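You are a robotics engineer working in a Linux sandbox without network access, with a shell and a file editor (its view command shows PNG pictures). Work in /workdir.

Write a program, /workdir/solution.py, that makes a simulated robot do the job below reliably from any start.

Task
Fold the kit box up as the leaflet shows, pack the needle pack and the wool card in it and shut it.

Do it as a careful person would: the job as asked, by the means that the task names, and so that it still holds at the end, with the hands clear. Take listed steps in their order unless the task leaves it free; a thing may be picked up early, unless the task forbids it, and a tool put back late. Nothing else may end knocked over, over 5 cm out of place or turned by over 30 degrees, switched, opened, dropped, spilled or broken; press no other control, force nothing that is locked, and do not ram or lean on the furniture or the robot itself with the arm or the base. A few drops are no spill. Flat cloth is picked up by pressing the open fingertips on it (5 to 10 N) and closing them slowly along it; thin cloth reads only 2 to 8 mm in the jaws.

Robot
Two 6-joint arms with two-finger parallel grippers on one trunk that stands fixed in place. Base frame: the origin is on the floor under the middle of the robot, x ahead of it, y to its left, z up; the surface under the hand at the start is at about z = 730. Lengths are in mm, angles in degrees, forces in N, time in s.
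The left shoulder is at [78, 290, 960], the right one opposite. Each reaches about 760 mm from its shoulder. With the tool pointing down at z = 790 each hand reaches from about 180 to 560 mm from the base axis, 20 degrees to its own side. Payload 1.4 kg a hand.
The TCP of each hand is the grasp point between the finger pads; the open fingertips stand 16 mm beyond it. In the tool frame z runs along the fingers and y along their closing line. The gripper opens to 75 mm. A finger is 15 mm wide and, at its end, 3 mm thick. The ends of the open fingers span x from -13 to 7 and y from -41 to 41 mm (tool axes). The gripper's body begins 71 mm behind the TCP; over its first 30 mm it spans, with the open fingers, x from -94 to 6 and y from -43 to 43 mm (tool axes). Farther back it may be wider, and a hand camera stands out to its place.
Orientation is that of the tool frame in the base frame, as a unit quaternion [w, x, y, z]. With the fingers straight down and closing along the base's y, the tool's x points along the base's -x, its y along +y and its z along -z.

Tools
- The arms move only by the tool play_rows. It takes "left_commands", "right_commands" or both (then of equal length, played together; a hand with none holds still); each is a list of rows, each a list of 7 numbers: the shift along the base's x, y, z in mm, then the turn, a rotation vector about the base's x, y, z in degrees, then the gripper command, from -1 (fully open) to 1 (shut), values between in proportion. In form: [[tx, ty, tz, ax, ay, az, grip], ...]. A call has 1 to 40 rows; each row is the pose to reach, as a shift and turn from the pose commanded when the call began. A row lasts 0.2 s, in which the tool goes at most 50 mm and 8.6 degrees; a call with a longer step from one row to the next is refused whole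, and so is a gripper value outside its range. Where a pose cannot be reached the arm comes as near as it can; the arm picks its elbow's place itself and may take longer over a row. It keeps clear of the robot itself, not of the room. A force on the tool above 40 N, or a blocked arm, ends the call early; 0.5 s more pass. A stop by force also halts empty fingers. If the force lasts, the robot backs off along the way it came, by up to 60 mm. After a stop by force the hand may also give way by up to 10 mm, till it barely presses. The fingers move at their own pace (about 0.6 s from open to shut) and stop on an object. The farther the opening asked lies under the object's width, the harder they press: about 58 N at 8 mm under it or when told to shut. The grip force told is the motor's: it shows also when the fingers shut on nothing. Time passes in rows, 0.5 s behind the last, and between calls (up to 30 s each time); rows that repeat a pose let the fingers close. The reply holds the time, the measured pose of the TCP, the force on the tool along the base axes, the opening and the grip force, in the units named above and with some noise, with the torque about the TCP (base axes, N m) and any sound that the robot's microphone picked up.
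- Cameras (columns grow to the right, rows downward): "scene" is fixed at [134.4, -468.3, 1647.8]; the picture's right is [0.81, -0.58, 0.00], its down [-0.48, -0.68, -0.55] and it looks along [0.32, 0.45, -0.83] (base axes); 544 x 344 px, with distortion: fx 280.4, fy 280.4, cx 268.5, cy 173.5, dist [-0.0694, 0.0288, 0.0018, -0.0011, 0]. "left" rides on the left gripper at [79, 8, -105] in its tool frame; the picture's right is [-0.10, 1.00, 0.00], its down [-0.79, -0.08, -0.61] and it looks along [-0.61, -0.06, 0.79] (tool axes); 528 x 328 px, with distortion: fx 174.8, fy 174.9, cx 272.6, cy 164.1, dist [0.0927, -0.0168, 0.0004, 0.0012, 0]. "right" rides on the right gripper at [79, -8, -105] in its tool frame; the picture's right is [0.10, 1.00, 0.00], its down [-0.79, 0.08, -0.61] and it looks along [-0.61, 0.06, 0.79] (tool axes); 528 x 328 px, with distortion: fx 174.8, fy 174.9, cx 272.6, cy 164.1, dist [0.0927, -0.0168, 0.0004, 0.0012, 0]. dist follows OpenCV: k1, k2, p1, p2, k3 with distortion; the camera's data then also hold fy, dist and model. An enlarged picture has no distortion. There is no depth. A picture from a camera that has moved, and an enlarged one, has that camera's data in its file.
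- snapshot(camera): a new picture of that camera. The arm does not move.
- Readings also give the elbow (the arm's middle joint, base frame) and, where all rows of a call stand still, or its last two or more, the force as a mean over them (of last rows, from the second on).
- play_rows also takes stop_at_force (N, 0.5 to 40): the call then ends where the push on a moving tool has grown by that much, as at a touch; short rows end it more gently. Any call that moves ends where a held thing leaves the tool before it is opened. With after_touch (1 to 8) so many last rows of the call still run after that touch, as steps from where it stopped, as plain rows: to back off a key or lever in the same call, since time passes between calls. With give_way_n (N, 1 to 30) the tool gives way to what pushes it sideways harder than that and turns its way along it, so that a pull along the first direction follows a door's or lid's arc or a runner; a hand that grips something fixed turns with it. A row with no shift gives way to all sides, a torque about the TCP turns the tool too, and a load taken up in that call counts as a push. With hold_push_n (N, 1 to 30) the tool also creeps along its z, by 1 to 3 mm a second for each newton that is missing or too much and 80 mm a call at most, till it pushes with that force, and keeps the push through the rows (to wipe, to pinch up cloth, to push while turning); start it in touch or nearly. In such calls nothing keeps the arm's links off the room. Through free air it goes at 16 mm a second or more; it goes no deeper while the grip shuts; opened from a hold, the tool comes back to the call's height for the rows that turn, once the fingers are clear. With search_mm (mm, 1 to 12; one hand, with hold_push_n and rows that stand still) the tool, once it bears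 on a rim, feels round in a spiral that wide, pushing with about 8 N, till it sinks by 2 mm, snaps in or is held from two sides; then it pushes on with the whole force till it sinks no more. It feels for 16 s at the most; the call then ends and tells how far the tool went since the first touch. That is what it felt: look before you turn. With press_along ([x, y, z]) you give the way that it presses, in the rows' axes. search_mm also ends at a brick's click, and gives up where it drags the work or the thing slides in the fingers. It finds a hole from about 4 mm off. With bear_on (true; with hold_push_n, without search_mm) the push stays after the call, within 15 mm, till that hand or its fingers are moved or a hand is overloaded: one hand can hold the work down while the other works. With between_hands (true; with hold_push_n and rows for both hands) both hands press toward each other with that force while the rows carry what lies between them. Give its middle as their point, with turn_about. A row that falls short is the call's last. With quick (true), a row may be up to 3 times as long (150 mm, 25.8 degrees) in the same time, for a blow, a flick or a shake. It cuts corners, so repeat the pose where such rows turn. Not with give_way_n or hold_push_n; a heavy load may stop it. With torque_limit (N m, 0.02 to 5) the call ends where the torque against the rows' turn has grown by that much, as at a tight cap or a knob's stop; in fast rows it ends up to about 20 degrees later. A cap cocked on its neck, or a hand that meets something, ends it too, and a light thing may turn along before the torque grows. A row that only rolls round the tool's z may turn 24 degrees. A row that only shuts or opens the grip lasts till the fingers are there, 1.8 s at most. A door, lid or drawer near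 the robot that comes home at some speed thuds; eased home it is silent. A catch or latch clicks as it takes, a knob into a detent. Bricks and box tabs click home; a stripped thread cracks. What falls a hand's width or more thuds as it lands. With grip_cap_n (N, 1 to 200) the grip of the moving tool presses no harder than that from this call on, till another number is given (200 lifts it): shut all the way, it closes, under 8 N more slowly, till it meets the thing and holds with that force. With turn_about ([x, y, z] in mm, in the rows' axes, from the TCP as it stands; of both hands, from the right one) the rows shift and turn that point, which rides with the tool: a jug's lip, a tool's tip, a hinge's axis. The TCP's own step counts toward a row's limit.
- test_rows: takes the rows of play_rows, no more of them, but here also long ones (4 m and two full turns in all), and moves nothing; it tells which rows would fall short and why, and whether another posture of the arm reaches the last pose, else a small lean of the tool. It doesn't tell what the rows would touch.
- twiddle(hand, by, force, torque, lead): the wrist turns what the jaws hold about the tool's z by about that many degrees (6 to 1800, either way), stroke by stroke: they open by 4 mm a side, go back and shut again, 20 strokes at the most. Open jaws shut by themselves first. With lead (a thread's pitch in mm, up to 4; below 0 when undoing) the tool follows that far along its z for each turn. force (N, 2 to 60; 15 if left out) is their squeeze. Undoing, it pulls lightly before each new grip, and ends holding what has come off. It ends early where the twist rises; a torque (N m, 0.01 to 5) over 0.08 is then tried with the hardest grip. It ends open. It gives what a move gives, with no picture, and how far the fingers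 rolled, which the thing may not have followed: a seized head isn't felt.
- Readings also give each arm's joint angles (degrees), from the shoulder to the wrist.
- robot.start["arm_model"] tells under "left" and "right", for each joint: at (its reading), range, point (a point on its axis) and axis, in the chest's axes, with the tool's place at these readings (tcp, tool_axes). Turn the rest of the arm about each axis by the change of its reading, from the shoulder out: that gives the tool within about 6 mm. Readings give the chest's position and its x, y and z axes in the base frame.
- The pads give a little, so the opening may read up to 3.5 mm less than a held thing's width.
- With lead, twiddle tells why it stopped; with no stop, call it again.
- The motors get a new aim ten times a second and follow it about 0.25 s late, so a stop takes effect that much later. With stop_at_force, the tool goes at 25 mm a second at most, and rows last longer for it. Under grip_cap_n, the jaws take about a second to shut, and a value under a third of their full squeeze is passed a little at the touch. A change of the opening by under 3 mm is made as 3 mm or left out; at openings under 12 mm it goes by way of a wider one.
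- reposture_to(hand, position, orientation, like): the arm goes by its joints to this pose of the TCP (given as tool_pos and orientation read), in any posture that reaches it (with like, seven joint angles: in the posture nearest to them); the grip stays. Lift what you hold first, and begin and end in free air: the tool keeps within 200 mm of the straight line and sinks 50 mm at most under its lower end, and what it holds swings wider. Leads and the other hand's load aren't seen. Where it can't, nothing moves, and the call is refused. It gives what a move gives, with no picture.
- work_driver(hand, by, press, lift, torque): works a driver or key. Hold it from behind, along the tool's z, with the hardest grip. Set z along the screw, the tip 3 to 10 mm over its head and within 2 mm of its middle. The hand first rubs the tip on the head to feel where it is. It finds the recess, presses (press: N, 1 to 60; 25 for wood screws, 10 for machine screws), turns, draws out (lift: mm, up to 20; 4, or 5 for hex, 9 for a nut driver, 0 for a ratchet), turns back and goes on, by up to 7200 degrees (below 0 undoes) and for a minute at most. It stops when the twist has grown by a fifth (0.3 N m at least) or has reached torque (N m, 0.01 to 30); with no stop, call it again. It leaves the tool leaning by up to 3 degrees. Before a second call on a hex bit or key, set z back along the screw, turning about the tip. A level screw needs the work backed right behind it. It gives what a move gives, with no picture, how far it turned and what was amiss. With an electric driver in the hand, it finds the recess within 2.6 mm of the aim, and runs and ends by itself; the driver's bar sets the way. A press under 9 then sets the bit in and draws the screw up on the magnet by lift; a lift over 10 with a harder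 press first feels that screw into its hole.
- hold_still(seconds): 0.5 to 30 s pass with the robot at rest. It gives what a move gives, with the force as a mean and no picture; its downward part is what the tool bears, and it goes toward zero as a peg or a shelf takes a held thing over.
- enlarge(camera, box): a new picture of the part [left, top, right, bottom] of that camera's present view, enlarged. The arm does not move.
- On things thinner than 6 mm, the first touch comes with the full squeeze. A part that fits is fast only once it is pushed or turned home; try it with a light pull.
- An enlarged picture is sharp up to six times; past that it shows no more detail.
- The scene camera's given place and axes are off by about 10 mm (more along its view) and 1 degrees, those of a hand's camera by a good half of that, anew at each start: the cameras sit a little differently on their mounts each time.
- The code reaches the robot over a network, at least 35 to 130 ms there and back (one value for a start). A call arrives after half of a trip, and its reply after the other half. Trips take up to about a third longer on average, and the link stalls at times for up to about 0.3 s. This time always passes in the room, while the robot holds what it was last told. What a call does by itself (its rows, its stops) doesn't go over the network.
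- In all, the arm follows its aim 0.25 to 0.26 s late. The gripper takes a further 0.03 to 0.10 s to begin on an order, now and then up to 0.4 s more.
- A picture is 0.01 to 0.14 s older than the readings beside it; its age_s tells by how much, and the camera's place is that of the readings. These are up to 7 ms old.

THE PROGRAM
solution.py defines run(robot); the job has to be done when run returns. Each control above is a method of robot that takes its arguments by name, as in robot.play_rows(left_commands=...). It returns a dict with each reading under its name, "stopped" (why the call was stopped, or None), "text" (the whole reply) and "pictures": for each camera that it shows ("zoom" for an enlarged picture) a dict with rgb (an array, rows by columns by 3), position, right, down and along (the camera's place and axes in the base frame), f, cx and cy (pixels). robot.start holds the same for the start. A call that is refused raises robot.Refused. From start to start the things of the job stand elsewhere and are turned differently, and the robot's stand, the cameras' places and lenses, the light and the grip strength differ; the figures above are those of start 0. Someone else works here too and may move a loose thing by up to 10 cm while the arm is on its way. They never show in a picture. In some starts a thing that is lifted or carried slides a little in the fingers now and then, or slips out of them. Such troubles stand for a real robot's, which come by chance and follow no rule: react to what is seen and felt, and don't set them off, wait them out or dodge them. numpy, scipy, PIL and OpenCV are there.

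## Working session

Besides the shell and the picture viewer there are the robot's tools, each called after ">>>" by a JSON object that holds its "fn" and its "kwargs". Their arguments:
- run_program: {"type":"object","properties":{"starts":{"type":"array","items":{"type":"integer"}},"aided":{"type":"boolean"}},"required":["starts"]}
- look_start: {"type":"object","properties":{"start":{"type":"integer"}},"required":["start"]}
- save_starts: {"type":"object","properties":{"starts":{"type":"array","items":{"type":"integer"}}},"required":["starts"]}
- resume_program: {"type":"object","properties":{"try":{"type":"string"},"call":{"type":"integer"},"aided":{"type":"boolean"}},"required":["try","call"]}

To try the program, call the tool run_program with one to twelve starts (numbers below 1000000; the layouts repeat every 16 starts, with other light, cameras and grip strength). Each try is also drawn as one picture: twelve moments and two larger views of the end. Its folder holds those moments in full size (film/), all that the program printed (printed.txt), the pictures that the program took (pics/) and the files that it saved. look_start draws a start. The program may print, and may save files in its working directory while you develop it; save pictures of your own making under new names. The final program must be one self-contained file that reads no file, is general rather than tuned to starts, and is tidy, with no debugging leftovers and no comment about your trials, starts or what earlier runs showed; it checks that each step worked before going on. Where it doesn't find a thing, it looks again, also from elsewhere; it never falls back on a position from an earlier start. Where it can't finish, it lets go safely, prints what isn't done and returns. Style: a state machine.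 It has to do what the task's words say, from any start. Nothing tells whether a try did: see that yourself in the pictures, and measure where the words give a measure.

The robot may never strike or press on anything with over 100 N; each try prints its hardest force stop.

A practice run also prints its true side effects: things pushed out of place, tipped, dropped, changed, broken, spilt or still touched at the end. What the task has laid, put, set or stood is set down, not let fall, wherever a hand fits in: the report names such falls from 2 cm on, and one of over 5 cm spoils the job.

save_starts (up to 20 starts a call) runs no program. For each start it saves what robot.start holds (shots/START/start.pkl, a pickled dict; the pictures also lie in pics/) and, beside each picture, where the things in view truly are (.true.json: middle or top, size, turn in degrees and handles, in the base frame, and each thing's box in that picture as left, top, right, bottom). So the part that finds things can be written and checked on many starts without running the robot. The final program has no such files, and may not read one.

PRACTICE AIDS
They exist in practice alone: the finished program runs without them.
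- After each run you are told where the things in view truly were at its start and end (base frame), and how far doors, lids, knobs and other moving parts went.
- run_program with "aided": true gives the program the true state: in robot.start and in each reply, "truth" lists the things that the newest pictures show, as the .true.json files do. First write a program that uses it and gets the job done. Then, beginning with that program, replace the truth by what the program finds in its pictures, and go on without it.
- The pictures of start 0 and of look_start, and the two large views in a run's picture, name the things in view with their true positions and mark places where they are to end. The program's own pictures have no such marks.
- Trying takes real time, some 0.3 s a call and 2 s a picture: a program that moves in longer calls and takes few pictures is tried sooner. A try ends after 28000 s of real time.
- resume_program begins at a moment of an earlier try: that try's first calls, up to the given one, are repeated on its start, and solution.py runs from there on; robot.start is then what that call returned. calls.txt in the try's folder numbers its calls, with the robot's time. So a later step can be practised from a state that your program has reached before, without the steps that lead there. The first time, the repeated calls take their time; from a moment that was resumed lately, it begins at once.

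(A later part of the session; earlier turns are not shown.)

```bash
cd /workdir; sed -n 3,45p runs/104_start115/log.txt | cut -c1-200; grep -a -n "slide:" runs/104_start115/calls_log.txt | grep -av travel | sed 's/  */ /g' | cut -c1-220 | head -n 30
```

```text
  calib 19 [2.7 2.4 4.8 3.1 2.2 1.5 1.4 1.5 1.4 3.  2.8 2.2 1.9 2.2 1.4 1.5 1.1 1.3 2. ] [ 0.5 -0.6 -0.6] [ 0.3 -0.1 -0.2]
  edge 310.0 far 714 find_things [508.1 -38.9 141.2] 
== find_things #45 t=97.3 real=64 
  found wool card [547.2 321.1] 174 None calls 5
  found needle pack [ 510.6 -377.8] 148 None calls 4
  see r (508,-38,141)  q0.99/142/1
== make_room #56 t=128.4 real=78 
== sides #56 t=128.4 real=78 
  NOTE arrange/slide:1360  left hand out of reach, approached as far as the arm can: row 11 (row 11: the arm would meet the robot's body;
  slide to (375,90,177)
  see r (419,79,165)  q0.97/246/2
  slide to (375,90,177)
  see r (383,94,174)  q0.98/142/1
  stroke ls l cam-1 tilt0 roll33 d10 peak39 N19 room25
  NOTE stroke/roll_over:1401 row 1 (left hand): the force on the tool passed its limit at 40 N (the readings are from after the stop); the commanded pose is now the measured one
  TROUBLE Trouble('the robot stopped a move') ['sides:1937', 'stroke:1415', 'roll_over:1401', 'move:365', 'move_both:374', 'play:410']
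  see r (381,94,175)  ls=-1 rs=0 q0.99/262/2
  stroke ls l cam-1 tilt0 roll33 d10 peak39 N19 room25
  see l (378,94,175)  ls=5 q0.99/273/2
  stroke ls l cam-1 tilt0 roll33 d13 peak46 N21 room27
  NOTE stroke/roll_over:1401 row 6 (left hand): the arm was blocked (hand on something o
  TROUBLE Trouble('the robot stopped a move') ['sides:1937', 'stroke:1415', 'roll_over:1401', 'move:365', 'move_both:374', 'play:410']
  see r (374,92,175)  ls=14 rs=-1 q0.98/264/2
  stroke ls l cam-1 tilt0 roll33 d14 peak56 N20 room28
  see l (365,92,177)  ls=22 q1.00/250/2
  stroke ls l cam-1 tilt0 roll33 d16 peak66 N23 room36
  see l (360,92,177)  ls=29 q1.00/256/2
  stroke ls l cam-1 tilt0 roll45 d15 peak89 N19 room34
  see l (361,93,177)  ls=52 q1.00/217/2
  sweep_side #228-244
  see l (342,93,183)  ls=87 lfe=-13 lbe=-14 q0.98/244/2
  NOTE arrange/slide:1360 row 10 (left hand): the force on the tool passed its limit at 40 N (the readings are from after the stop); the commanded pose is now the measured one
  TROUBLE Trouble('the robot stopped a move') ['sides:1934', 'arrange_for:1927', 'arrange:1917', 'w:2188', 'slide:1360', 'move_both:374', 'play:410']
  see r (377,84,185)  ls=89 rs=-0 q0.99/238/2
  NOTE arrange/slide:1369 row 1 (left hand): the force on the tool passed its limit at 40 N (the readings are from after the stop); the commanded pose is now the measured one
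  TROUBLE Trouble('the robot stopped a move') ['sides:1934', 'arrange_for:1927', 'arrange:1917', 'w:2188', 'slide:1369', 'move_both:374', 'play:410']
  see r (414,81,186)  ls=86 rs=1 q0.93/192/2
  slide to (470,80,177)
  see r (468,81,178)  q0.93/138/1
  stroke rs l cam-1 tilt15 roll33 d11 peak40 N23 room9
  see l (465,82,178)  rs=15 q0.99/332/2
  stroke rs l cam-1 tilt15 roll33 d14 peak57 N23 room9
  see l (463,82,179)  rs=25 q0.98/384/2
53: #67 arrange/slide:1360 l[ 181.6 -131.5 -0.1] m[1.4 2.4 3.1] w0.0 g42 F9 L84 r[ 55.1 176.7 1.3] m[ 2.4 -19.2 1.7] w0.0 g39 F16 L46 | 
54: NOTE arrange/slide:1360 left hand out of reach, approached as far as the arm can: row 11 (row 11: the arm would meet the robot's body;
55: #68 arrange/slide:1360 l[ 285. -115.8 -4.1] m[ 3.9 -2.5 7.1] w0.0 g41 F10 L99 r[ 66.8 162.9 1.4] m[-9.3 -5.4 1.6] w0.0 g38 F16 L34 | 
56: #69 arrange/slide:1372 l[ 274.3 -119.6 32.2] m[12.8 4.4 0.7] w0.0 g42 F2 L10 r[ 67.2 166.4 37. ] m[-1.4 -3.7 0.3] w0.0 g39 F1 L10 | 
72: #84 arrange/slide:1360 l[ 43. -130.8 0.1] m[37.5 5. 2.9] w0.0 g38 F14 L86 r[ 3.2 226.4 0.9] m[-4.2 -1.6 2.1] w0.0 g39 F18 L37 | 
73: #85 arrange/slide:1369 l[ 51.7 -130.7 0. ] m[28.9 4.9 3. ] w0.0 g38 F16 L89 r[ 3.3 225.6 1.1] m[-4.3 -0.8 1.9] w0.0 g38 F22 L40 | 
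74: #86 arrange/slide:1369 l[ 64.8 -130.3 0.1] m[15.7 4.5 2.9] w0.0 g38 F15 L87 r[ 3.5 224.2 1.3] m[-4.5 0.6 1.7] w0.0 g39 F17 L42 | 
75: #87 arrange/slide:1369 l[ 79. -129.3 0. ] m[1.5 3.5 3. ] w0.0 g38 F12 L84 r[ 3.1 222.7 1. ] m[-4.2 2.2 2. ] w0.0 g40 F19 L43 | 
76: #88 arrange/slide:1372 l[ 81.6 -129.5 34.8] m[-2.3 0.4 1.2] w0.0 g38 F1 L9 r[ 3.7 222.5 34.7] m[-0.9 0.4 2.3] w0.0 g39 F1 L9 | 
264: NOTE arrange/slide:1360 row 10 (left hand): the force on the tool passed its limit at 40 N (the readings are from after the stop); the commanded pose is now the measured one
265: #263 arrange/slide:1360 l[ -25.7 -125. 2.8] m[-131.5 17.7 0.2] w0.0 g0 F1 L135 r[-38.1 239.4 3.5] m[-77.9 10.9 -0.5] w0.0 g39 F3 L103 | 
266: TROUBLE Trouble('the robot stopped a move') ['sides:1934', 'arrange_for:1927', 'arrange:1917', 'w:2188', 'slide:1360', 'move_both:374', 'play:410']
287: #284 arrange/slide:1360 l[ -27.6 -126.9 0.2] m[-95.4 11.8 2.8] w0.0 g0 F25 L98 r[-40.8 236.8 0.5] m[-27.8 3.9 2.5] w0.0 g41 F15 L64 | 
288: NOTE arrange/slide:1369 row 1 (left hand): the force on the tool passed its limit at 40 N (the readings are from after the stop); the commanded pose is now the measured one
289: #285 arrange/slide:1369 l[ -31.1 -126. 4.5] m[-91.9 10.8 -1.5] w0.0 g0 F0 L106 r[-42.7 237.4 3.2] m[-26. 3.3 -0.2] w0.0 g41 F2 L71 | 
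290: TROUBLE Trouble('the robot stopped a move') ['sides:1934', 'arrange_for:1927', 'arrange:1917', 'w:2188', 'slide:1369', 'move_both:374', 'play:410']
318: #313 arrange/slide:1360 l[ -34.6 -127.8 1.1] m[-51.1 7.9 1.9] w0.0 g0 F18 L79 r[-16.7 230.3 0.3] m[-4.6 4.1 2.7] w0.0 g37 F16 L46 | 
319: #314 arrange/slide:1369 l[ -47.2 -126.2 1. ] m[-38.6 6.3 2. ] w0.0 g0 F18 L77 r[-20.3 231.5 0.3] m[-1. 2.9 2.7] w0.0 g37 F16 L46 | 
320: #315 arrange/slide:1369 l[ -53.3 -124.9 0.9] m[-32.5 5. 2.1] w0.0 g0 F18 L80 r[-22.2 231.9 0.3] m[0.8 2.4 2.7] w0.0 g37 F17 L46 | 
321: #316 arrange/slide:1369 l[ -70.1 -121.9 1. ] m[-15.6 2.1 2. ] w0.0 g0 F18 L74 r[-25.9 233.5 0.3] m[4.5 0.8 2.7] w0.0 g37 F17 L44 | 
322: #317 arrange/slide:1369 l[ -80.5 -119.9 0.6] m[-5.3 0.1 2.4] w0.0 g0 F19 L74 r[-27.9 234.4 0.5] m[ 6.6 -0.1 2.5] w0.0 g37 F16 L42 | 
323: #318 arrange/slide:1372 l[ -79.3 -120.5 32.5] m[-1.5 0.6 4.1] w0.0 g0 F3 L12 r[-24.5 234.5 36.9] m[-3.1 -0.1 -0.4] w0.0 g37 F1 L9 | 
451: #437 arrange/slide:1360 l[ 47.8 -65.4 0.8] m[14.2 9.2 2.2] w0.0 g0 F18 L62 r[ 46.5 294. 0.6] m[10.3 9.7 2.4] w0.0 g42 F14 L64 | 
452: #438 arrange/slide:1369 l[ 51.9 -61.8 0.7] m[10.1 5.6 2.3] w0.0 g0 F17 L65 r[ 50.7 297.8 0.6] m[6.1 5.9 2.4] w0.0 g41 F17 L69 | 
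453: #439 arrange/slide:1369 l[ 57.5 -57.5 0.9] m[4.5 1.2 2.1] w0.0 g0 F17 L67 r[ 56. 302.8 0.6] m[0.8 0.9 2.4] w0.0 g42 F16 L71 | 
454: #440 arrange/slide:1369 l[ 62.9 -54.4 0.9] m[-0.9 -1.8 2.1] w0.0 g0 F15 L65 r[ 59.7 306. 0.4] m[-3. -2.3 2.6] w0.0 g42 F16 L68 | 
455: #441 arrange/slide:1372 l[ 63.6 -57.8 32.9] m[-0.6 3.2 4. ] w0.0 g0 F2 L12 r[ 59.9 306.1 36.4] m[-0.4 -0.1 0. ] w0.0 g41 F1 L7 | 
```

```bash
cd /workdir; cat src/[a-g]_*.py > solution.py; python3 -m py_compile solution.py; python3 -m pyflakes solution.py 2>/dev/null; wc solution.py; grep -n "open(\|pickle\|truth\|imwrite\|\.save" solution.py; cp solution.py final_a.py
```

```text
  2178  13216 110277 solution.py
238:    """One arm: how its readings relate to the truth, and what it was last told."""
```

>>> {"fn": "run_program", "kwargs": {"starts": [124,125,126,127,128,129,130,131,132,133,134,135]}}

```text
start 124: the program ran to its end; ended at 2330 s after 1154 calls; force stops 0; side effects: none; picture: runs/108_start124/film.png
truly, at the start (base frame, mm): kit box middle [426.0, 23.0, 731.0], turned 11.0 degrees; needle pack middle [486.0, -282.0, 740.0], turned 149.0 degrees; kit box inside top [426.0, 24.0, 733.0], turned 11.0 degrees; wool card middle [454.0, 383.0, 739.0], turned 6.0 degrees; kit box left back ear middle [296.0, 101.0, 731.0], turned to 0.0 degrees (shut 90.0, open 0.0); kit box left lid wing middle [288.0, 202.0, 731.0], turned to 0.0 degrees (shut 90.0, open 0.0); kit box back wall middle [406.0, 123.0, 731.0], turned to -0.0 degrees (shut 90.0, open 0.0); kit box lid middle [388.0, 218.0, 731.0], turned to 0.0 degrees (shut 90.0, open 0.0); kit box left side middle [316.0, 1.0, 731.0], turned to -0.0 degrees (shut 90.0, open 0.0); kit box lid flap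 middle [370.0, 309.0, 731.0], turned to 0.0 degrees (shut 90.0, open 0.0); kit box right lid wing middle [487.0, 241.0, 731.0], turned to 0.0 degrees (shut 90.0, open 0.0); kit box right back ear middle [516.0, 144.0, 731.0], turned to 0.0 degrees (shut 90.0, open 0.0); kit box left front ear middle [335.0, -99.0, 731.0], turned to -0.0 degrees (shut 90.0, open 0.0); kit box right side middle [536.0, 44.0, 731.0], turned to -0.0 degrees (shut 90.0, open 0.0); kit box front wall middle [445.0, -78.0, 731.0], turned to -0.0 degrees (shut 90.0, open 0.0); kit box wall top middle [451.0, -106.0, 731.0], turned to -0.0 degrees (shut 90.0, open 0.0)
truly, at the end (base frame, mm): kit box middle [399.0, -34.0, 731.0], turned 3.0 degrees; needle pack middle [400.0, -28.0, 743.0], turned -177.0 degrees; kit box inside top [399.0, -33.0, 733.0], turned 3.0 degrees; wool card middle [407.0, -75.0, 742.0], turned 3.0 degrees; kit box lid flap middle [388.0, 202.0, 850.0], turned to 79.7 degrees (shut 90.0, open 0.0); kit box left lid wing middle [308.0, 137.0, 813.0], turned to 86.2 degrees (shut 90.0, open 0.0); kit box lid middle [391.0, 148.0, 794.0], turned to -2.1 degrees (shut 90.0, open 0.0); kit box right lid wing middle [471.0, 144.0, 813.0], turned to 94.0 degrees (shut 90.0, open 0.0); kit box wall top middle [402.0, -108.0, 782.0], turned to 93.4 degrees (shut 90.0, open 0.0); kit box front wall middle [402.0, -111.0, 757.0], turned to 89.5 degrees (shut 90.0, open 0.0)
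truly, parts that move: kit box left back ear turns from 90 (shut) to 0 (open) degrees: 0 at the start, -50.9 to 162.2 on the way, 93.3 at the end; kit box left lid wing turns from 90 (shut) to 0 (open) degrees: 0 at the start, 0 to 153 on the way, 86.2 at the end; kit box back wall turns from 90 (shut) to 0 (open) degrees: -0 at the start, -2.3 to 90.6 on the way, 32 at the end; kit box lid turns from 90 (shut) to 0 (open) degrees: 0 at the start, -2.6 to 10.5 on the way, -2.1 at the end; kit box left side turns from 90 (shut) to 0 (open) degrees: -0 at the start, -0 to 155.5 on the way, 89.6 at the end; kit box lid flap turns from 90 (shut) to 0 (open) degrees: 0 at the start, -11.4 to 147.4 on the way, 79.7 at the end; kit box right lid wing turns from 90 (shut) to 0 (open) degrees: 0 at the start, 0 to 162.8 on the way, 94 at the end; kit box right back ear turns from 90 (shut) to 0 (open) degrees: 0 at the start, -35.7 to 160.9 on the way, 92.5 at the end
While folding the wings and the flap of the lid: the robot stopped a move.
While folding the wings and the flap of the lid: the robot stopped a move.
While shutting the lid: the lid does not go in.
While shutting the lid: the left hand cannot reach a pose that it needs.
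While shutting the lid: the left hand cannot reach a pose that it needs.
While shutting the lid: the left hand cannot reach a pose that it needs.
While shutting the lid: the left hand cannot reach a pose that it needs.
While shutting the lid: the left hand cannot reach a pose that it needs.
While shutting the lid: the left hand cannot reach a pose that it needs.
While shutting the lid: the left hand cannot reach a pose that it needs.
While shutting the lid: the left hand cannot reach a pose that it needs.
While shutting the lid: the left hand cannot reach a pose that it needs.
While shutting the lid: the left hand cannot reach a pose that it needs.
Not done: shutting the lid, tucking the wings and the flap of the lid in, pushing the box clear of the table's edge

start 125: the program ran to its end; ended at 2322 s after 1149 calls; force stops 0; side effects: none; picture: runs/108_start125/film.png
truly, at the start (base frame, mm): kit box middle [437.0, -40.0, 731.0], turned -7.0 degrees; needle pack middle [436.0, -327.0, 740.0], turned -57.0 degrees; kit box inside top [438.0, -38.0, 733.0], turned -7.0 degrees; wool card middle [612.0, 381.0, 739.0], turned -78.0 degrees; kit box left front ear middle [314.0, -129.0, 731.0], turned to -0.0 degrees (shut 90.0, open 0.0); kit box left side middle [326.0, -27.0, 731.0], turned to -0.0 degrees (shut 90.0, open 0.0); kit box front wall middle [426.0, -141.0, 731.0], turned to -0.0 degrees (shut 90.0, open 0.0); kit box wall top middle [422.0, -170.0, 731.0], turned to -0.0 degrees (shut 90.0, open 0.0); kit box inner wall middle [419.0, -198.0, 731.0], turned to -0.0 degrees (shut 90.0, open 0.0); kit box left back ear middle [338.0, 74.0, 731.0], turned to 0.0 degrees (shut 90.0, open 0.0); kit box right front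 ear middle [537.0, -154.0, 731.0], turned to -0.0 degrees (shut 90.0, open 0.0); kit box back wall middle [449.0, 62.0, 731.0], turned to -0.0 degrees (shut 90.0, open 0.0); kit box right side middle [549.0, -53.0, 731.0], turned to -0.0 degrees (shut 90.0, open 0.0); kit box lid flap middle [471.0, 250.0, 731.0], turned to 0.0 degrees (shut 90.0, open 0.0); kit box left lid wing middle [360.0, 173.0, 731.0], turned to 0.0 degrees (shut 90.0, open 0.0); kit box right back ear middle [560.0, 48.0, 731.0], turned to 0.0 degrees (shut 90.0, open 0.0)
truly, at the end (base frame, mm): kit box middle [404.0, -38.0, 731.0], turned 3.0 degrees; needle pack middle [399.0, 1.0, 743.0], turned 4.0 degrees; kit box inside top [404.0, -37.0, 733.0], turned 3.0 degrees; wool card middle [401.0, -60.0, 742.0], turned -178.0 degrees; thread reel middle [527.0, -590.0, 751.0], turned -90.0 degrees; kit box left front ear middle [350.0, -115.0, 757.0], turned to 89.6 degrees (shut 90.0, open 0.0); kit box wall top middle [407.0, -112.0, 782.0], turned to 91.5 degrees (shut 90.0, open 0.0); kit box front wall middle [408.0, -115.0, 757.0], turned to 89.4 degrees (shut 90.0, open 0.0); kit box inner wall middle [407.0, -108.0, 757.0], turned to 87.7 degrees (shut 90.0, open 0.0); kit box lid flap middle [407.0, -104.0, 764.0], turned to 88.0 degrees (shut 90.0, open 0.0)
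truly, parts that move: kit box left front ear turns from 90 (shut) to 0 (open) degrees: -0 at the start, -49.3 to 156.7 on the way, 89.6 at the end; kit box left side turns from 90 (shut) to 0 (open) degrees: -0 at the start, -0 to 155 on the way, 89.7 at the end; kit box front wall turns from 90 (shut) to 0 (open) degrees: -0 at the start, -2.3 to 90.6 on the way, 89.4 at the end; kit box wall top turns from 90 (shut) to 0 (open) degrees: -0 at the start, -1.3 to 97.8 on the way, 91.5 at the end; kit box inner wall turns from 90 (shut) to 0 (open) degrees: -0 at the start, -0 to 111 on the way, 87.7 at the end; kit box left back ear turns from 90 (shut) to 0 (open) degrees: 0 at the start, -49.7 to 162.1 on the way, 89.7 at the end; kit box right front ear turns from 90 (shut) to 0 (open) degrees: -0 at the start, -29.2 to 156 on the way, 89.6 at the end; kit box back wall turns from 90 (shut) to 0 (open) degrees: -0 at the start, -3.3 to 90.6 on the way, 87.5 at the end
While folding the sides up: the robot stopped a move.
While folding the wings and the flap of the lid: the robot stopped a move.
While folding the wings and the flap of the lid: the robot stopped a move.
The box is folded, packed and shut.

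start 126: the program ran to its end; ended at 2561 s after 1289 calls; force stops 2, the hardest at 44 N; side effects: none; picture: runs/108_start126/film.png
truly, at the start (base frame, mm): kit box middle [452.0, -86.0, 731.0], turned -27.0 degrees; needle pack middle [579.0, -345.0, 740.0], turned -76.0 degrees; kit box inside top [453.0, -85.0, 733.0], turned -27.0 degrees; wool card middle [528.0, 324.0, 739.0], turned 37.0 degrees; kit box left front ear middle [306.0, -127.0, 731.0], turned to -0.0 degrees (shut 90.0, open 0.0); kit box wall top middle [393.0, -203.0, 731.0], turned to -0.0 degrees (shut 90.0, open 0.0); kit box front wall middle [406.0, -177.0, 731.0], turned to -0.0 degrees (shut 90.0, open 0.0); kit box inner wall middle [380.0, -229.0, 731.0], turned to -0.0 degrees (shut 90.0, open 0.0); kit box left side middle [352.0, -36.0, 731.0], turned to 0.0 degrees (shut 90.0, open 0.0); kit box right front ear middle [506.0, -228.0, 731.0], turned to -0.0 degrees (shut 90.0, open 0.0); kit box left back ear middle [398.0, 55.0, 731.0], turned to 0.0 degrees (shut 90.0, open 0.0); kit box back wall middle [498.0, 5.0, 731.0], turned to -0.0 degrees (shut 90.0, open 0.0); kit box right side middle [552.0, -137.0, 731.0], turned to 0.0 degrees (shut 90.0, open 0.0); kit box right back ear middle [598.0, -46.0, 731.0], turned to 0.0 degrees (shut 90.0, open 0.0); kit box left lid wing middle [453.0, 140.0, 731.0], turned to 0.0 degrees (shut 90.0, open 0.0); kit box lid middle [542.0, 92.0, 731.0], turned to 0.0 degrees (shut 90.0, open 0.0)
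truly, at the end (base frame, mm): kit box middle [414.0, -30.0, 731.0], turned 4.0 degrees; needle pack middle [414.0, 4.0, 743.0], turned 3.0 degrees; kit box inside top [414.0, -28.0, 733.0], turned 4.0 degrees; wool card middle [415.0, -50.0, 742.0], turned 4.0 degrees; kit box wall top middle [418.0, -103.0, 782.0], turned to 93.6 degrees (shut 90.0, open 0.0); kit box front wall middle [418.0, -107.0, 757.0], turned to 89.5 degrees (shut 90.0, open 0.0); thread reel middle [627.0, -640.0, 751.0], turned -90.0 degrees
truly, parts that move: kit box left front ear turns from 90 (shut) to 0 (open) degrees: -0 at the start, -50.7 to 156.7 on the way, 89.6 at the end; kit box wall top turns from 90 (shut) to 0 (open) degrees: -0 at the start, -2 to 97.8 on the way, 93.6 at the end; kit box front wall turns from 90 (shut) to 0 (open) degrees: -0 at the start, -2.1 to 90.6 on the way, 89.5 at the end; kit box inner wall turns from 90 (shut) to 0 (open) degrees: -0 at the start, -0 to 109.9 on the way, 85.6 at the end; kit box left side turns from 90 (shut) to 0 (open) degrees: 0 at the start, 0 to 155.5 on the way, 89.9 at the end; kit box right front ear turns from 90 (shut) to 0 (open) degrees: -0 at the start, -38.4 to 156.8 on the way, 89.6 at the end; kit box left back ear turns from 90 (shut) to 0 (open) degrees: 0 at the start, -51.1 to 161.1 on the way, 89.5 at the end; kit box back wall turns from 90 (shut) to 0 (open) degrees: -0 at the start, -2.9 to 90.6 on the way, 87.7 at the end
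While folding the sides up: the robot stopped a move.
While folding the sides up: the robot stopped a move.
While folding the wings and the flap of the lid: the robot stopped a move.
While shutting the lid: the lid does not go in.
The box is folded, packed and shut.

start 127: the program ran to its end; ended at 2340 s after 1175 calls; force stops 0; side effects: none; picture: runs/108_start127/film.png
truly, at the start (base frame, mm): kit box middle [443.0, 50.0, 731.0], turned -23.0 degrees; needle pack middle [490.0, -221.0, 740.0], turned -45.0 degrees; kit box inside top [443.0, 52.0, 733.0], turned -23.0 degrees; wool card middle [515.0, 435.0, 739.0], turned -1.0 degrees; kit box left back ear middle [379.0, 187.0, 731.0], turned to 0.0 degrees (shut 90.0, open 0.0); kit box left side middle [339.0, 93.0, 731.0], turned to -0.0 degrees (shut 90.0, open 0.0); kit box left lid wing middle [427.0, 276.0, 731.0], turned to 0.0 degrees (shut 90.0, open 0.0); kit box back wall middle [482.0, 144.0, 731.0], turned to -0.0 degrees (shut 90.0, open 0.0); kit box lid middle [520.0, 234.0, 731.0], turned to 0.0 degrees (shut 90.0, open 0.0); thread reel middle [577.0, -490.0, 751.0], turned -90.0 degrees; kit box left front ear middle [300.0, -1.0, 731.0], turned to -0.0 degrees (shut 90.0, open 0.0); kit box lid flap middle [556.0, 319.0, 731.0], turned to 0.0 degrees (shut 90.0, open 0.0); kit box front wall middle [403.0, -44.0, 731.0], turned to -0.0 degrees (shut 90.0, open 0.0); kit box right back ear middle [585.0, 100.0, 731.0], turned to 0.0 degrees (shut 90.0, open 0.0); kit box right lid wing middle [615.0, 197.0, 731.0], turned to 0.0 degrees (shut 90.0, open 0.0); kit box wall top middle [392.0, -71.0, 731.0], turned to -0.0 degrees (shut 90.0, open 0.0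)
truly, at the end (base frame, mm): kit box middle [408.0, -50.0, 731.0], turned 4.0 degrees; needle pack middle [404.0, -9.0, 743.0], turned 3.0 degrees; kit box inside top [408.0, -48.0, 733.0], turned 4.0 degrees; wool card middle [413.0, -64.0, 742.0], turned 4.0 degrees; thread reel middle [577.0, -490.0, 751.0], turned -90.0 degrees; yellow t-shirt middle [465.0, -760.0, 732.0], its own corners (two of the hem, then the upper outer ends) [[283.0, -895.0, 732.0], [283.0, -626.0, 735.0], [553.0, -551.0, 733.0], [553.0, -969.0, 733.0]], the middle of its top edge [626.0, -760.0, 732.0], 100% lying open; kit box left front ear middle [356.0, -127.0, 757.0], turned to 89.6 degrees (shut 90.0, open 0.0); kit box wall top middle [413.0, -123.0, 783.0], turned to 90.1 degrees (shut 90.0, open 0.0); kit box front wall middle [413.0, -126.0, 757.0], turned to 89.4 degrees (shut 90.0, open 0.0); kit box lid flap middle [412.0, -115.0, 755.0], turned to 84.8 degrees (shut 90.0, open 0.0)
truly, parts that move: kit box left back ear turns from 90 (shut) to 0 (open) degrees: 0 at the start, -45.7 to 162.1 on the way, 89.5 at the end; kit box left side turns from 90 (shut) to 0 (open) degrees: -0 at the start, -0 to 153.9 on the way, 90.1 at the end; kit box left lid wing turns from 90 (shut) to 0 (open) degrees: 0 at the start, 0 to 155.9 on the way, 88.6 at the end; kit box back wall turns from 90 (shut) to 0 (open) degrees: -0 at the start, -3.3 to 90.6 on the way, 87.7 at the end; kit box lid turns from 90 (shut) to 0 (open) degrees: 0 at the start, -0.6 to 95 on the way, 94.9 at the end; kit box left front ear turns from 90 (shut) to 0 (open) degrees: -0 at the start, -45.4 to 157.1 on the way, 89.6 at the end; kit box lid flap turns from 90 (shut) to 0 (open) degrees: 0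 at the start, -9.4 to 124 on the way, 84.8 at the end; kit box front wall turns from 90 (shut) to 0 (open) degrees: -0 at the start, -3.7 to 90.6 on the way, 89.4 at the end
While folding the wings and the flap of the lid: the robot stopped a move.
While folding the wings and the flap of the lid: the robot stopped a move.
The box is folded, packed and shut.

start 128: the program ran to its end; ended at 2316 s after 1169 calls; force stops 1, the hardest at 40 N; side effects: none; picture: runs/108_start128/film.png
truly, at the start (base frame, mm): kit box middle [518.0, 38.0, 731.0], turned 3.0 degrees; needle pack middle [576.0, -267.0, 740.0], turned -43.0 degrees; kit box inside top [518.0, 39.0, 733.0], turned 3.0 degrees; wool card middle [592.0, 423.0, 739.0], turned 131.0 degrees; thread reel middle [627.0, -540.0, 751.0], turned -90.0 degrees; kit box left lid wing middle [406.0, 235.0, 731.0], turned to 0.0 degrees (shut 90.0, open 0.0); kit box lid flap middle [503.0, 329.0, 731.0], turned to 0.0 degrees (shut 90.0, open 0.0); yellow t-shirt middle [516.0, -810.0, 732.0], its own corners (two of the hem, then the upper outer ends) [[333.0, -945.0, 732.0], [334.0, -676.0, 735.0], [603.0, -601.0, 733.0], [603.0, -1019.0, 733.0]], the middle of its top edge [676.0, -810.0, 732.0], 100% lying open; kit box lid middle [508.0, 237.0, 731.0], turned to 0.0 degrees (shut 90.0, open 0.0); kit box left back ear middle [401.0, 134.0, 731.0], turned to 0.0 degrees (shut 90.0, open 0.0)
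truly, at the end (base frame, mm): kit box middle [418.0, -25.0, 731.0], turned 3.0 degrees; needle pack middle [415.0, 12.0, 743.0], turned 1.0 degrees; kit box inside top [418.0, -24.0, 733.0], turned 3.0 degrees; wool card middle [425.0, -43.0, 742.0], turned -177.0 degrees; thread reel middle [627.0, -540.0, 751.0], turned -90.0 degrees; kit box left front ear middle [364.0, -101.0, 757.0], turned to 89.6 degrees (shut 90.0, open 0.0)
truly, parts that move: kit box left lid wing turns from 90 (shut) to 0 (open) degrees: 0 at the start, 0 to 162.1 on the way, 92.6 at the end; kit box lid flap turns from 90 (shut) to 0 (open) degrees: 0 at the start, -8.5 to 115.4 on the way, 84.8 at the end; kit box lid turns from 90 (shut) to 0 (open) degrees: 0 at the start, -1.1 to 94.9 on the way, 94.9 at the end; kit box left back ear turns from 90 (shut) to 0 (open) degrees: 0 at the start, -40.7 to 161.6 on the way, 89.5 at the end; kit box left side turns from 90 (shut) to 0 (open) degrees: -0 at the start, -0 to 152.4 on the way, 89.7 at the end; kit box back wall turns from 90 (shut) to 0 (open) degrees: -0 at the start, -2.5 to 90.6 on the way, 87.7 at the end; kit box left front ear turns from 90 (shut) to 0 (open) degrees: -0 at the start, -40.4 to 157 on the way, 89.6 at the end; kit box right lid wing turns from 90 (shut) to 0 (open) degrees: 0 at the start, 0 to 151.6 on the way, 88 at the end
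While folding the sides up: the robot stopped a move.
While folding the wings and the flap of the lid: the robot stopped a move.
While folding the wings and the flap of the lid: the robot stopped a move.
The box is folded, packed and shut.

start 129: the program ran to its end; ended at 2275 s after 1133 calls; force stops 1, the hardest at 40 N; side effects: none; picture: runs/108_start129/film.png
truly, at the start (base frame, mm): kit box middle [404.0, 8.0, 731.0], turned 32.0 degrees; needle pack middle [506.0, -290.0, 740.0], turned -146.0 degrees; kit box inside top [403.0, 10.0, 733.0], turned 32.0 degrees; wool card middle [445.0, 330.0, 739.0], turned -92.0 degrees; kit box back wall middle [350.0, 95.0, 731.0], turned to 0.0 degrees (shut 90.0, open 0.0); kit box lid middle [299.0, 177.0, 731.0], turned to 0.0 degrees (shut 90.0, open 0.0); kit box left back ear middle [255.0, 35.0, 731.0], turned to 0.0 degrees (shut 90.0, open 0.0); kit box left lid wing middle [211.0, 127.0, 731.0], turned to 0.0 degrees (shut 90.0, open 0.0); kit box right back ear middle [445.0, 154.0, 731.0], turned to 0.0 degrees (shut 90.0, open 0.0); kit box right lid wing middle [383.0, 234.0, 731.0], turned to 0.0 degrees (shut 90.0, open 0.0); kit box left side middle [309.0, -51.0, 731.0], turned to -0.0 degrees (shut 90.0, open 0.0); kit box lid flap middle [250.0, 256.0, 731.0], turned to 0.0 degrees (shut 90.0, open 0.0); kit box right side middle [499.0, 67.0, 731.0], turned to 0.0 degrees (shut 90.0, open 0.0); kit box front wall middle [458.0, -79.0, 731.0], turned to -0.0 degrees (shut 90.0, open 0.0); kit box left front ear middle [363.0, -138.0, 731.0], turned to -0.0 degrees (shut 90.0, open 0.0); kit box wall top middle [473.0, -103.0, 731.0], turned to 0.0 degrees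 (shut 90.0, open 0.0)
truly, at the end (base frame, mm): kit box middle [386.0, -40.0, 731.0], turned 6.0 degrees; needle pack middle [380.0, 1.0, 743.0], turned -172.0 degrees; kit box inside top [386.0, -39.0, 733.0], turned 6.0 degrees; wool card middle [391.0, -55.0, 742.0], turned 8.0 degrees; thread reel middle [527.0, -540.0, 751.0], turned -90.0 degrees; kit box wall top middle [394.0, -113.0, 782.0], turned to 92.1 degrees (shut 90.0, open 0.0); yellow t-shirt middle [415.0, -810.0, 732.0], its own corners (two of the hem, then the upper outer ends) [[233.0, -945.0, 732.0], [233.0, -676.0, 735.0], [503.0, -601.0, 733.0], [503.0, -1019.0, 733.0]], the middle of its top edge [576.0, -810.0, 732.0], 100% lying open; kit box front wall middle [394.0, -117.0, 757.0], turned to 89.5 degrees (shut 90.0, open 0.0); kit box inner wall middle [393.0, -110.0, 757.0], turned to 87.1 degrees (shut 90.0, open 0.0); kit box lid flap middle [393.0, -105.0, 760.0], turned to 86.8 degrees (shut 90.0, open 0.0)
truly, parts that move: kit box back wall turns from 90 (shut) to 0 (open) degrees: 0 at the start, -1.2 to 90.6 on the way, 87.6 at the end; kit box lid turns from 90 (shut) to 0 (open) degrees: 0 at the start, -1 to 94.9 on the way, 92.9 at the end; kit box left back ear turns from 90 (shut) to 0 (open) degrees: 0 at the start, -48.4 to 160.6 on the way, 89.5 at the end; kit box left lid wing turns from 90 (shut) to 0 (open) degrees: 0 at the start, 0 to 168.2 on the way, 98.5 at the end; kit box right back ear turns from 90 (shut) to 0 (open) degrees: 0 at the start, -31.3 to 160 on the way, 89.9 at the end; kit box right lid wing turns from 90 (shut) to 0 (open) degrees: 0 at the start, 0 to 151.3 on the way, 88 at the end; kit box left side turns from 90 (shut) to 0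 (open) degrees: -0 at the start, -0 to 154.8 on the way, 90 at the end; kit box lid flap turns from 90 (shut) to 0 (open) degrees: 0 at the start, -10 to 151.8 on the way, 86.8 at the end
While folding the sides up: the robot stopped a move.
While folding the wings and the flap of the lid: the robot stopped a move.
While folding the wings and the flap of the lid: the robot stopped a move.
The box is folded, packed and shut.

start 130: the program ran to its end; ended at 2346 s after 1181 calls; force stops 1, the hardest at 40 N; side effects: none; picture: runs/108_start130/film.png
truly, at the start (base frame, mm): kit box middle [402.0, -105.0, 731.0], turned 17.0 degrees; needle pack middle [501.0, -377.0, 740.0], turned -116.0 degrees; kit box inside top [402.0, -104.0, 733.0], turned 17.0 degrees; wool card middle [514.0, 271.0, 739.0], turned -162.0 degrees; kit box lid middle [343.0, 85.0, 731.0], turned to 0.0 degrees (shut 90.0, open 0.0); kit box left front ear middle [326.0, -237.0, 731.0], turned to -0.0 degrees (shut 90.0, open 0.0); kit box inner wall middle [450.0, -258.0, 731.0], turned to -0.0 degrees (shut 90.0, open 0.0); kit box back wall middle [372.0, -8.0, 731.0], turned to -0.0 degrees (shut 90.0, open 0.0); kit box wall top middle [442.0, -230.0, 731.0], turned to -0.0 degrees (shut 90.0, open 0.0); kit box left lid wing middle [245.0, 57.0, 731.0], turned to 0.0 degrees (shut 90.0, open 0.0); kit box front wall middle [433.0, -203.0, 731.0], turned to -0.0 degrees (shut 90.0, open 0.0); kit box lid flap middle [315.0, 173.0, 731.0], turned to 0.0 degrees (shut 90.0, open 0.0); kit box right lid wing middle [438.0, 118.0, 731.0], turned to 0.0 degrees (shut 90.0, open 0.0); kit box left back ear middle [265.0, -42.0, 731.0], turned to 0.0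 degrees (shut 90.0, open 0.0); kit box right back ear middle [479.0, 25.0, 731.0], turned to 0.0 degrees (shut 90.0, open 0.0); kit box left side middle [295.0, -139.0, 731.0], turned to -0.0 degrees (shut 90.0, open 0.0)
truly, at the end (base frame, mm): kit box middle [396.0, -54.0, 731.0], turned 3.0 degrees; needle pack middle [397.0, -19.0, 743.0], turned 3.0 degrees; kit box inside top [396.0, -52.0, 733.0], turned 3.0 degrees; wool card middle [400.0, -74.0, 742.0], turned -177.0 degrees; thread reel middle [527.0, -640.0, 751.0], turned -90.0 degrees; kit box left front ear middle [342.0, -130.0, 757.0], turned to 89.6 degrees (shut 90.0, open 0.0); kit box wall top middle [400.0, -127.0, 782.0], turned to 90.7 degrees (shut 90.0, open 0.0); kit box front wall middle [400.0, -131.0, 757.0], turned to 89.4 degrees (shut 90.0, open 0.0); kit box inner wall middle [400.0, -123.0, 757.0], turned to 88.5 degrees (shut 90.0, open 0.0); kit box lid flap middle [399.0, -119.0, 755.0], turned to 84.8 degrees (shut 90.0, open 0.0)
truly, parts that move: kit box lid turns from 90 (shut) to 0 (open) degrees: 0 at the start, -0.6 to 94.9 on the way, 94.9 at the end; kit box left front ear turns from 90 (shut) to 0 (open) degrees: -0 at the start, -44.4 to 157 on the way, 89.6 at the end; kit box inner wall turns from 90 (shut) to 0 (open) degrees: -0 at the start, -0 to 110.7 on the way, 88.5 at the end; kit box back wall turns from 90 (shut) to 0 (open) degrees: -0 at the start, -1.9 to 90.6 on the way, 87.7 at the end; kit box wall top turns from 90 (shut) to 0 (open) degrees: -0 at the start, -1 to 97.7 on the way, 90.7 at the end; kit box left lid wing turns from 90 (shut) to 0 (open) degrees: 0 at the start, 0 to 152.8 on the way, 88 at the end; kit box front wall turns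 from 90 (shut) to 0 (open) degrees: -0 at the start, -4.5 to 90.5 on the way, 89.4 at the end; kit box lid flap turns from 90 (shut) to 0 (open) degrees: 0 at the start, -11.5 to 145.8 on the way, 84.8 at the end
While folding the sides up: the robot stopped a move.
While folding the sides up: the robot stopped a move.
While folding the wings and the flap of the lid: the robot stopped a move.
While folding the wings and the flap of the lid: the robot stopped a move.
While folding the wings and the flap of the lid: the robot stopped a move.
The box is folded, packed and shut.

start 131: the program ran to its end; ended at 2322 s after 1161 calls; force stops 4, the hardest at 40 N; side effects: none; picture: runs/108_start131/film.png
truly, at the start (base frame, mm): kit box middle [504.0, -41.0, 731.0], turned 141.0 degrees; needle pack middle [508.0, -380.0, 740.0], turned -32.0 degrees; kit box inside top [503.0, -42.0, 733.0], turned 141.0 degrees; wool card middle [542.0, 315.0, 739.0], turned 175.0 degrees; kit box lid flap middle [322.0, -268.0, 731.0], turned to 0.0 degrees (shut 90.0, open 0.0); kit box left lid wing middle [457.0, -262.0, 731.0], turned to 0.0 degrees (shut 90.0, open 0.0); kit box lid middle [380.0, -196.0, 731.0], turned to 0.0 degrees (shut 90.0, open 0.0); kit box right lid wing middle [298.0, -135.0, 731.0], turned to 0.0 degrees (shut 90.0, open 0.0)
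truly, at the end (base frame, mm): kit box middle [501.0, 98.0, 731.0], turned 173.0 degrees; needle pack middle [508.0, -380.0, 740.0], turned -32.0 degrees; kit box inside top [501.0, 97.0, 733.0], turned 173.0 degrees; wool card middle [542.0, 315.0, 739.0], turned 175.0 degrees; kit box lid flap middle [469.0, -154.0, 853.0], turned to 6.1 degrees (shut 90.0, open 0.0); kit box wall top middle [510.0, 171.0, 783.0], turned to 89.1 degrees (shut 90.0, open 0.0); thread reel middle [627.0, -590.0, 751.0], turned -90.0 degrees
truly, parts that move: kit box lid flap turns from 90 (shut) to 0 (open) degrees: 0 at the start, -11 to 57.4 on the way, 6.1 at the end; kit box left lid wing turns from 90 (shut) to 0 (open) degrees: 0 at the start, 0 to 150.8 on the way, 85.9 at the end; kit box lid turns from 90 (shut) to 0 (open) degrees: 0 at the start, -1.7 to 9.8 on the way, -0.1 at the end; kit box right lid wing turns from 90 (shut) to 0 (open) degrees: 0 at the start, 0 to 109.8 on the way, 56.5 at the end; kit box right side turns from 90 (shut) to 0 (open) degrees: -0 at the start, -0 to 153.1 on the way, 89.3 at the end; kit box right front ear turns from 90 (shut) to 0 (open) degrees: -0 at the start, -42.8 to 155.7 on the way, 89.6 at the end; kit box right back ear turns from 90 (shut) to 0 (open) degrees: 0 at the start, -43.1 to 162 on the way, 93 at the end; kit box front wall turns from 90 (shut) to 0 (open) degrees: -0 at the start, -1 to 90.5 on the way, 89.4 at the end
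While folding the sides up: the robot stopped a move.
While folding the sides up: the robot stopped a move.
While folding the sides up: the robot stopped a move.
While folding the sides up: the robot stopped a move.
While folding the wings and the flap of the lid: the right hand cannot reach a pose that it needs.
While folding the back wall up: the right hand cannot reach a pose that it needs.
While folding the back wall up: the right hand cannot reach a pose that it needs.
While folding the back wall up: the right hand cannot reach a pose that it needs.
While folding the back wall up: the right hand cannot reach a pose that it needs.
While folding the back wall up: the right hand cannot reach a pose that it needs.
While folding the back wall up: the right hand cannot reach a pose that it needs.
While folding the back wall up: the right hand cannot reach a pose that it needs.
While folding the back wall up: the right hand cannot reach a pose that it needs.
Not done: folding the back wall up, rocking the box onto its lid, folding the wings and the flap of the lid, rocking the box back onto its floor, packing the box, shutting the lid, tucking the wings and the flap of the lid in, pushing the box clear of the table's edge

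start 132: the program ran to its end; ended at 2327 s after 1159 calls; force stops 1, the hardest at 40 N; side effects: none; picture: runs/108_start132/film.png
truly, at the start (base frame, mm): kit box middle [415.0, 18.0, 731.0], turned 20.0 degrees; needle pack middle [502.0, -238.0, 740.0], turned 60.0 degrees; kit box inside top [415.0, 19.0, 733.0], turned 20.0 degrees; wool card middle [431.0, 401.0, 739.0], turned 16.0 degrees; kit box left lid wing middle [249.0, 172.0, 731.0], turned to 0.0 degrees (shut 90.0, open 0.0); kit box lid middle [346.0, 204.0, 731.0], turned to 0.0 degrees (shut 90.0, open 0.0); kit box left back ear middle [275.0, 74.0, 731.0], turned to 0.0 degrees (shut 90.0, open 0.0); kit box back wall middle [380.0, 113.0, 731.0], turned to -0.0 degrees (shut 90.0, open 0.0); kit box lid flap middle [313.0, 291.0, 731.0], turned to 0.0 degrees (shut 90.0, open 0.0); kit box right lid wing middle [440.0, 243.0, 731.0], turned to 0.0 degrees (shut 90.0, open 0.0); kit box left side middle [310.0, -22.0, 731.0], turned to -0.0 degrees (shut 90.0, open 0.0); kit box right back ear middle [485.0, 152.0, 731.0], turned to 0.0 degrees (shut 90.0, open 0.0); kit box right side middle [520.0, 57.0, 731.0], turned to -0.0 degrees (shut 90.0, open 0.0); thread reel middle [527.0, -540.0, 751.0], turned -90.0 degrees; kit box left front ear middle [346.0, -118.0, 731.0], turned to -0.0 degrees (shut 90.0, open 0.0); kit box front wall middle [451.0, -78.0, 731.0], turned to -0.0 degrees (shut 90.0, open 0.0)
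truly, at the end (base frame, mm): kit box middle [394.0, -61.0, 731.0], turned 1.0 degrees; needle pack middle [392.0, -23.0, 743.0], turned -1.0 degrees; kit box inside top [394.0, -59.0, 733.0], turned 1.0 degrees; wool card middle [396.0, -79.0, 742.0], turned 0.0 degrees; thread reel middle [527.0, -540.0, 751.0], turned -90.0 degrees; kit box wall top middle [395.0, -134.0, 783.0], turned to 89.2 degrees (shut 90.0, open 0.0); kit box front wall middle [395.0, -137.0, 757.0], turned to 89.4 degrees (shut 90.0, open 0.0); yellow t-shirt middle [415.0, -810.0, 732.0], its own corners (two of the hem, then the upper outer ends) [[233.0, -945.0, 732.0], [233.0, -676.0, 735.0], [503.0, -601.0, 733.0], [503.0, -1019.0, 733.0]], the middle of its top edge [576.0, -810.0, 732.0], 100% lying open; kit box inner wall middle [395.0, -130.0, 757.0], turned to 90.0 degrees (shut 90.0, open 0.0); kit box lid flap middle [395.0, -126.0, 755.0], turned to 84.8 degrees (shut 90.0, open 0.0)
truly, parts that move: kit box left lid wing turns from 90 (shut) to 0 (open) degrees: 0 at the start, 0 to 165.1 on the way, 95.7 at the end; kit box lid turns from 90 (shut) to 0 (open) degrees: 0 at the start, -0.6 to 94.9 on the way, 94.9 at the end; kit box left back ear turns from 90 (shut) to 0 (open) degrees: 0 at the start, -44.2 to 161.8 on the way, 89.5 at the end; kit box back wall turns from 90 (shut) to 0 (open) degrees: -0 at the start, -1.5 to 90.6 on the way, 87.7 at the end; kit box lid flap turns from 90 (shut) to 0 (open) degrees: 0 at the start, -9.3 to 132.3 on the way, 84.8 at the end; kit box right lid wing turns from 90 (shut) to 0 (open) degrees: 0 at the start, 0 to 166.7 on the way, 95.9 at the end; kit box left side turns from 90 (shut) to 0 (open) degrees: -0 at the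 start, -0 to 153.4 on the way, 90.2 at the end; kit box right back ear turns from 90 (shut) to 0 (open) degrees: 0 at the start, -34.6 to 160.6 on the way, 89.6 at the end
While folding the sides up: the robot stopped a move.
While folding the wings and the flap of the lid: the robot stopped a move.
While folding the wings and the flap of the lid: the robot stopped a move.
The box is folded, packed and shut.

start 133: the program ran to its end; ended at 2377 s after 1199 calls; force stops 1, the hardest at 40 N; side effects: none; picture: runs/108_start133/film.png
truly, at the start (base frame, mm): kit box middle [406.0, 194.0, 731.0], turned 174.0 degrees; needle pack middle [484.0, -218.0, 740.0], turned 29.0 degrees; kit box inside top [406.0, 193.0, 733.0], turned 174.0 degrees; wool card middle [430.0, 486.0, 739.0], turned 71.0 degrees; thread reel middle [527.0, -440.0, 751.0], turned -90.0 degrees; kit box right front ear middle [306.0, 308.0, 731.0], turned to -0.0 degrees (shut 90.0, open 0.0); kit box inner wall middle [423.0, 353.0, 731.0], turned to -0.0 degrees (shut 90.0, open 0.0); kit box wall top middle [420.0, 325.0, 731.0], turned to -0.0 degrees (shut 90.0, open 0.0); kit box front wall middle [417.0, 296.0, 731.0], turned to -0.0 degrees (shut 90.0, open 0.0); kit box right side middle [295.0, 206.0, 731.0], turned to -0.0 degrees (shut 90.0, open 0.0); kit box left front ear middle [529.0, 285.0, 731.0], turned to -0.0 degrees (shut 90.0, open 0.0); yellow t-shirt middle [415.0, -710.0, 732.0], its own corners (two of the hem, then the upper outer ends) [[233.0, -845.0, 732.0], [233.0, -576.0, 735.0], [503.0, -501.0, 733.0], [503.0, -919.0, 733.0]], the middle of its top edge [576.0, -710.0, 732.0], 100% lying open; kit box right back ear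 middle [284.0, 105.0, 731.0], turned to 0.0 degrees (shut 90.0, open 0.0); kit box left side middle [518.0, 183.0, 731.0], turned to -0.0 degrees (shut 90.0, open 0.0); kit box lid flap middle [376.0, -96.0, 731.0], turned to 0.0 degrees (shut 90.0, open 0.0); kit box back wall middle [396.0, 93.0, 731.0], turned to -0.0 degrees (shut 90.0, open 0.0)
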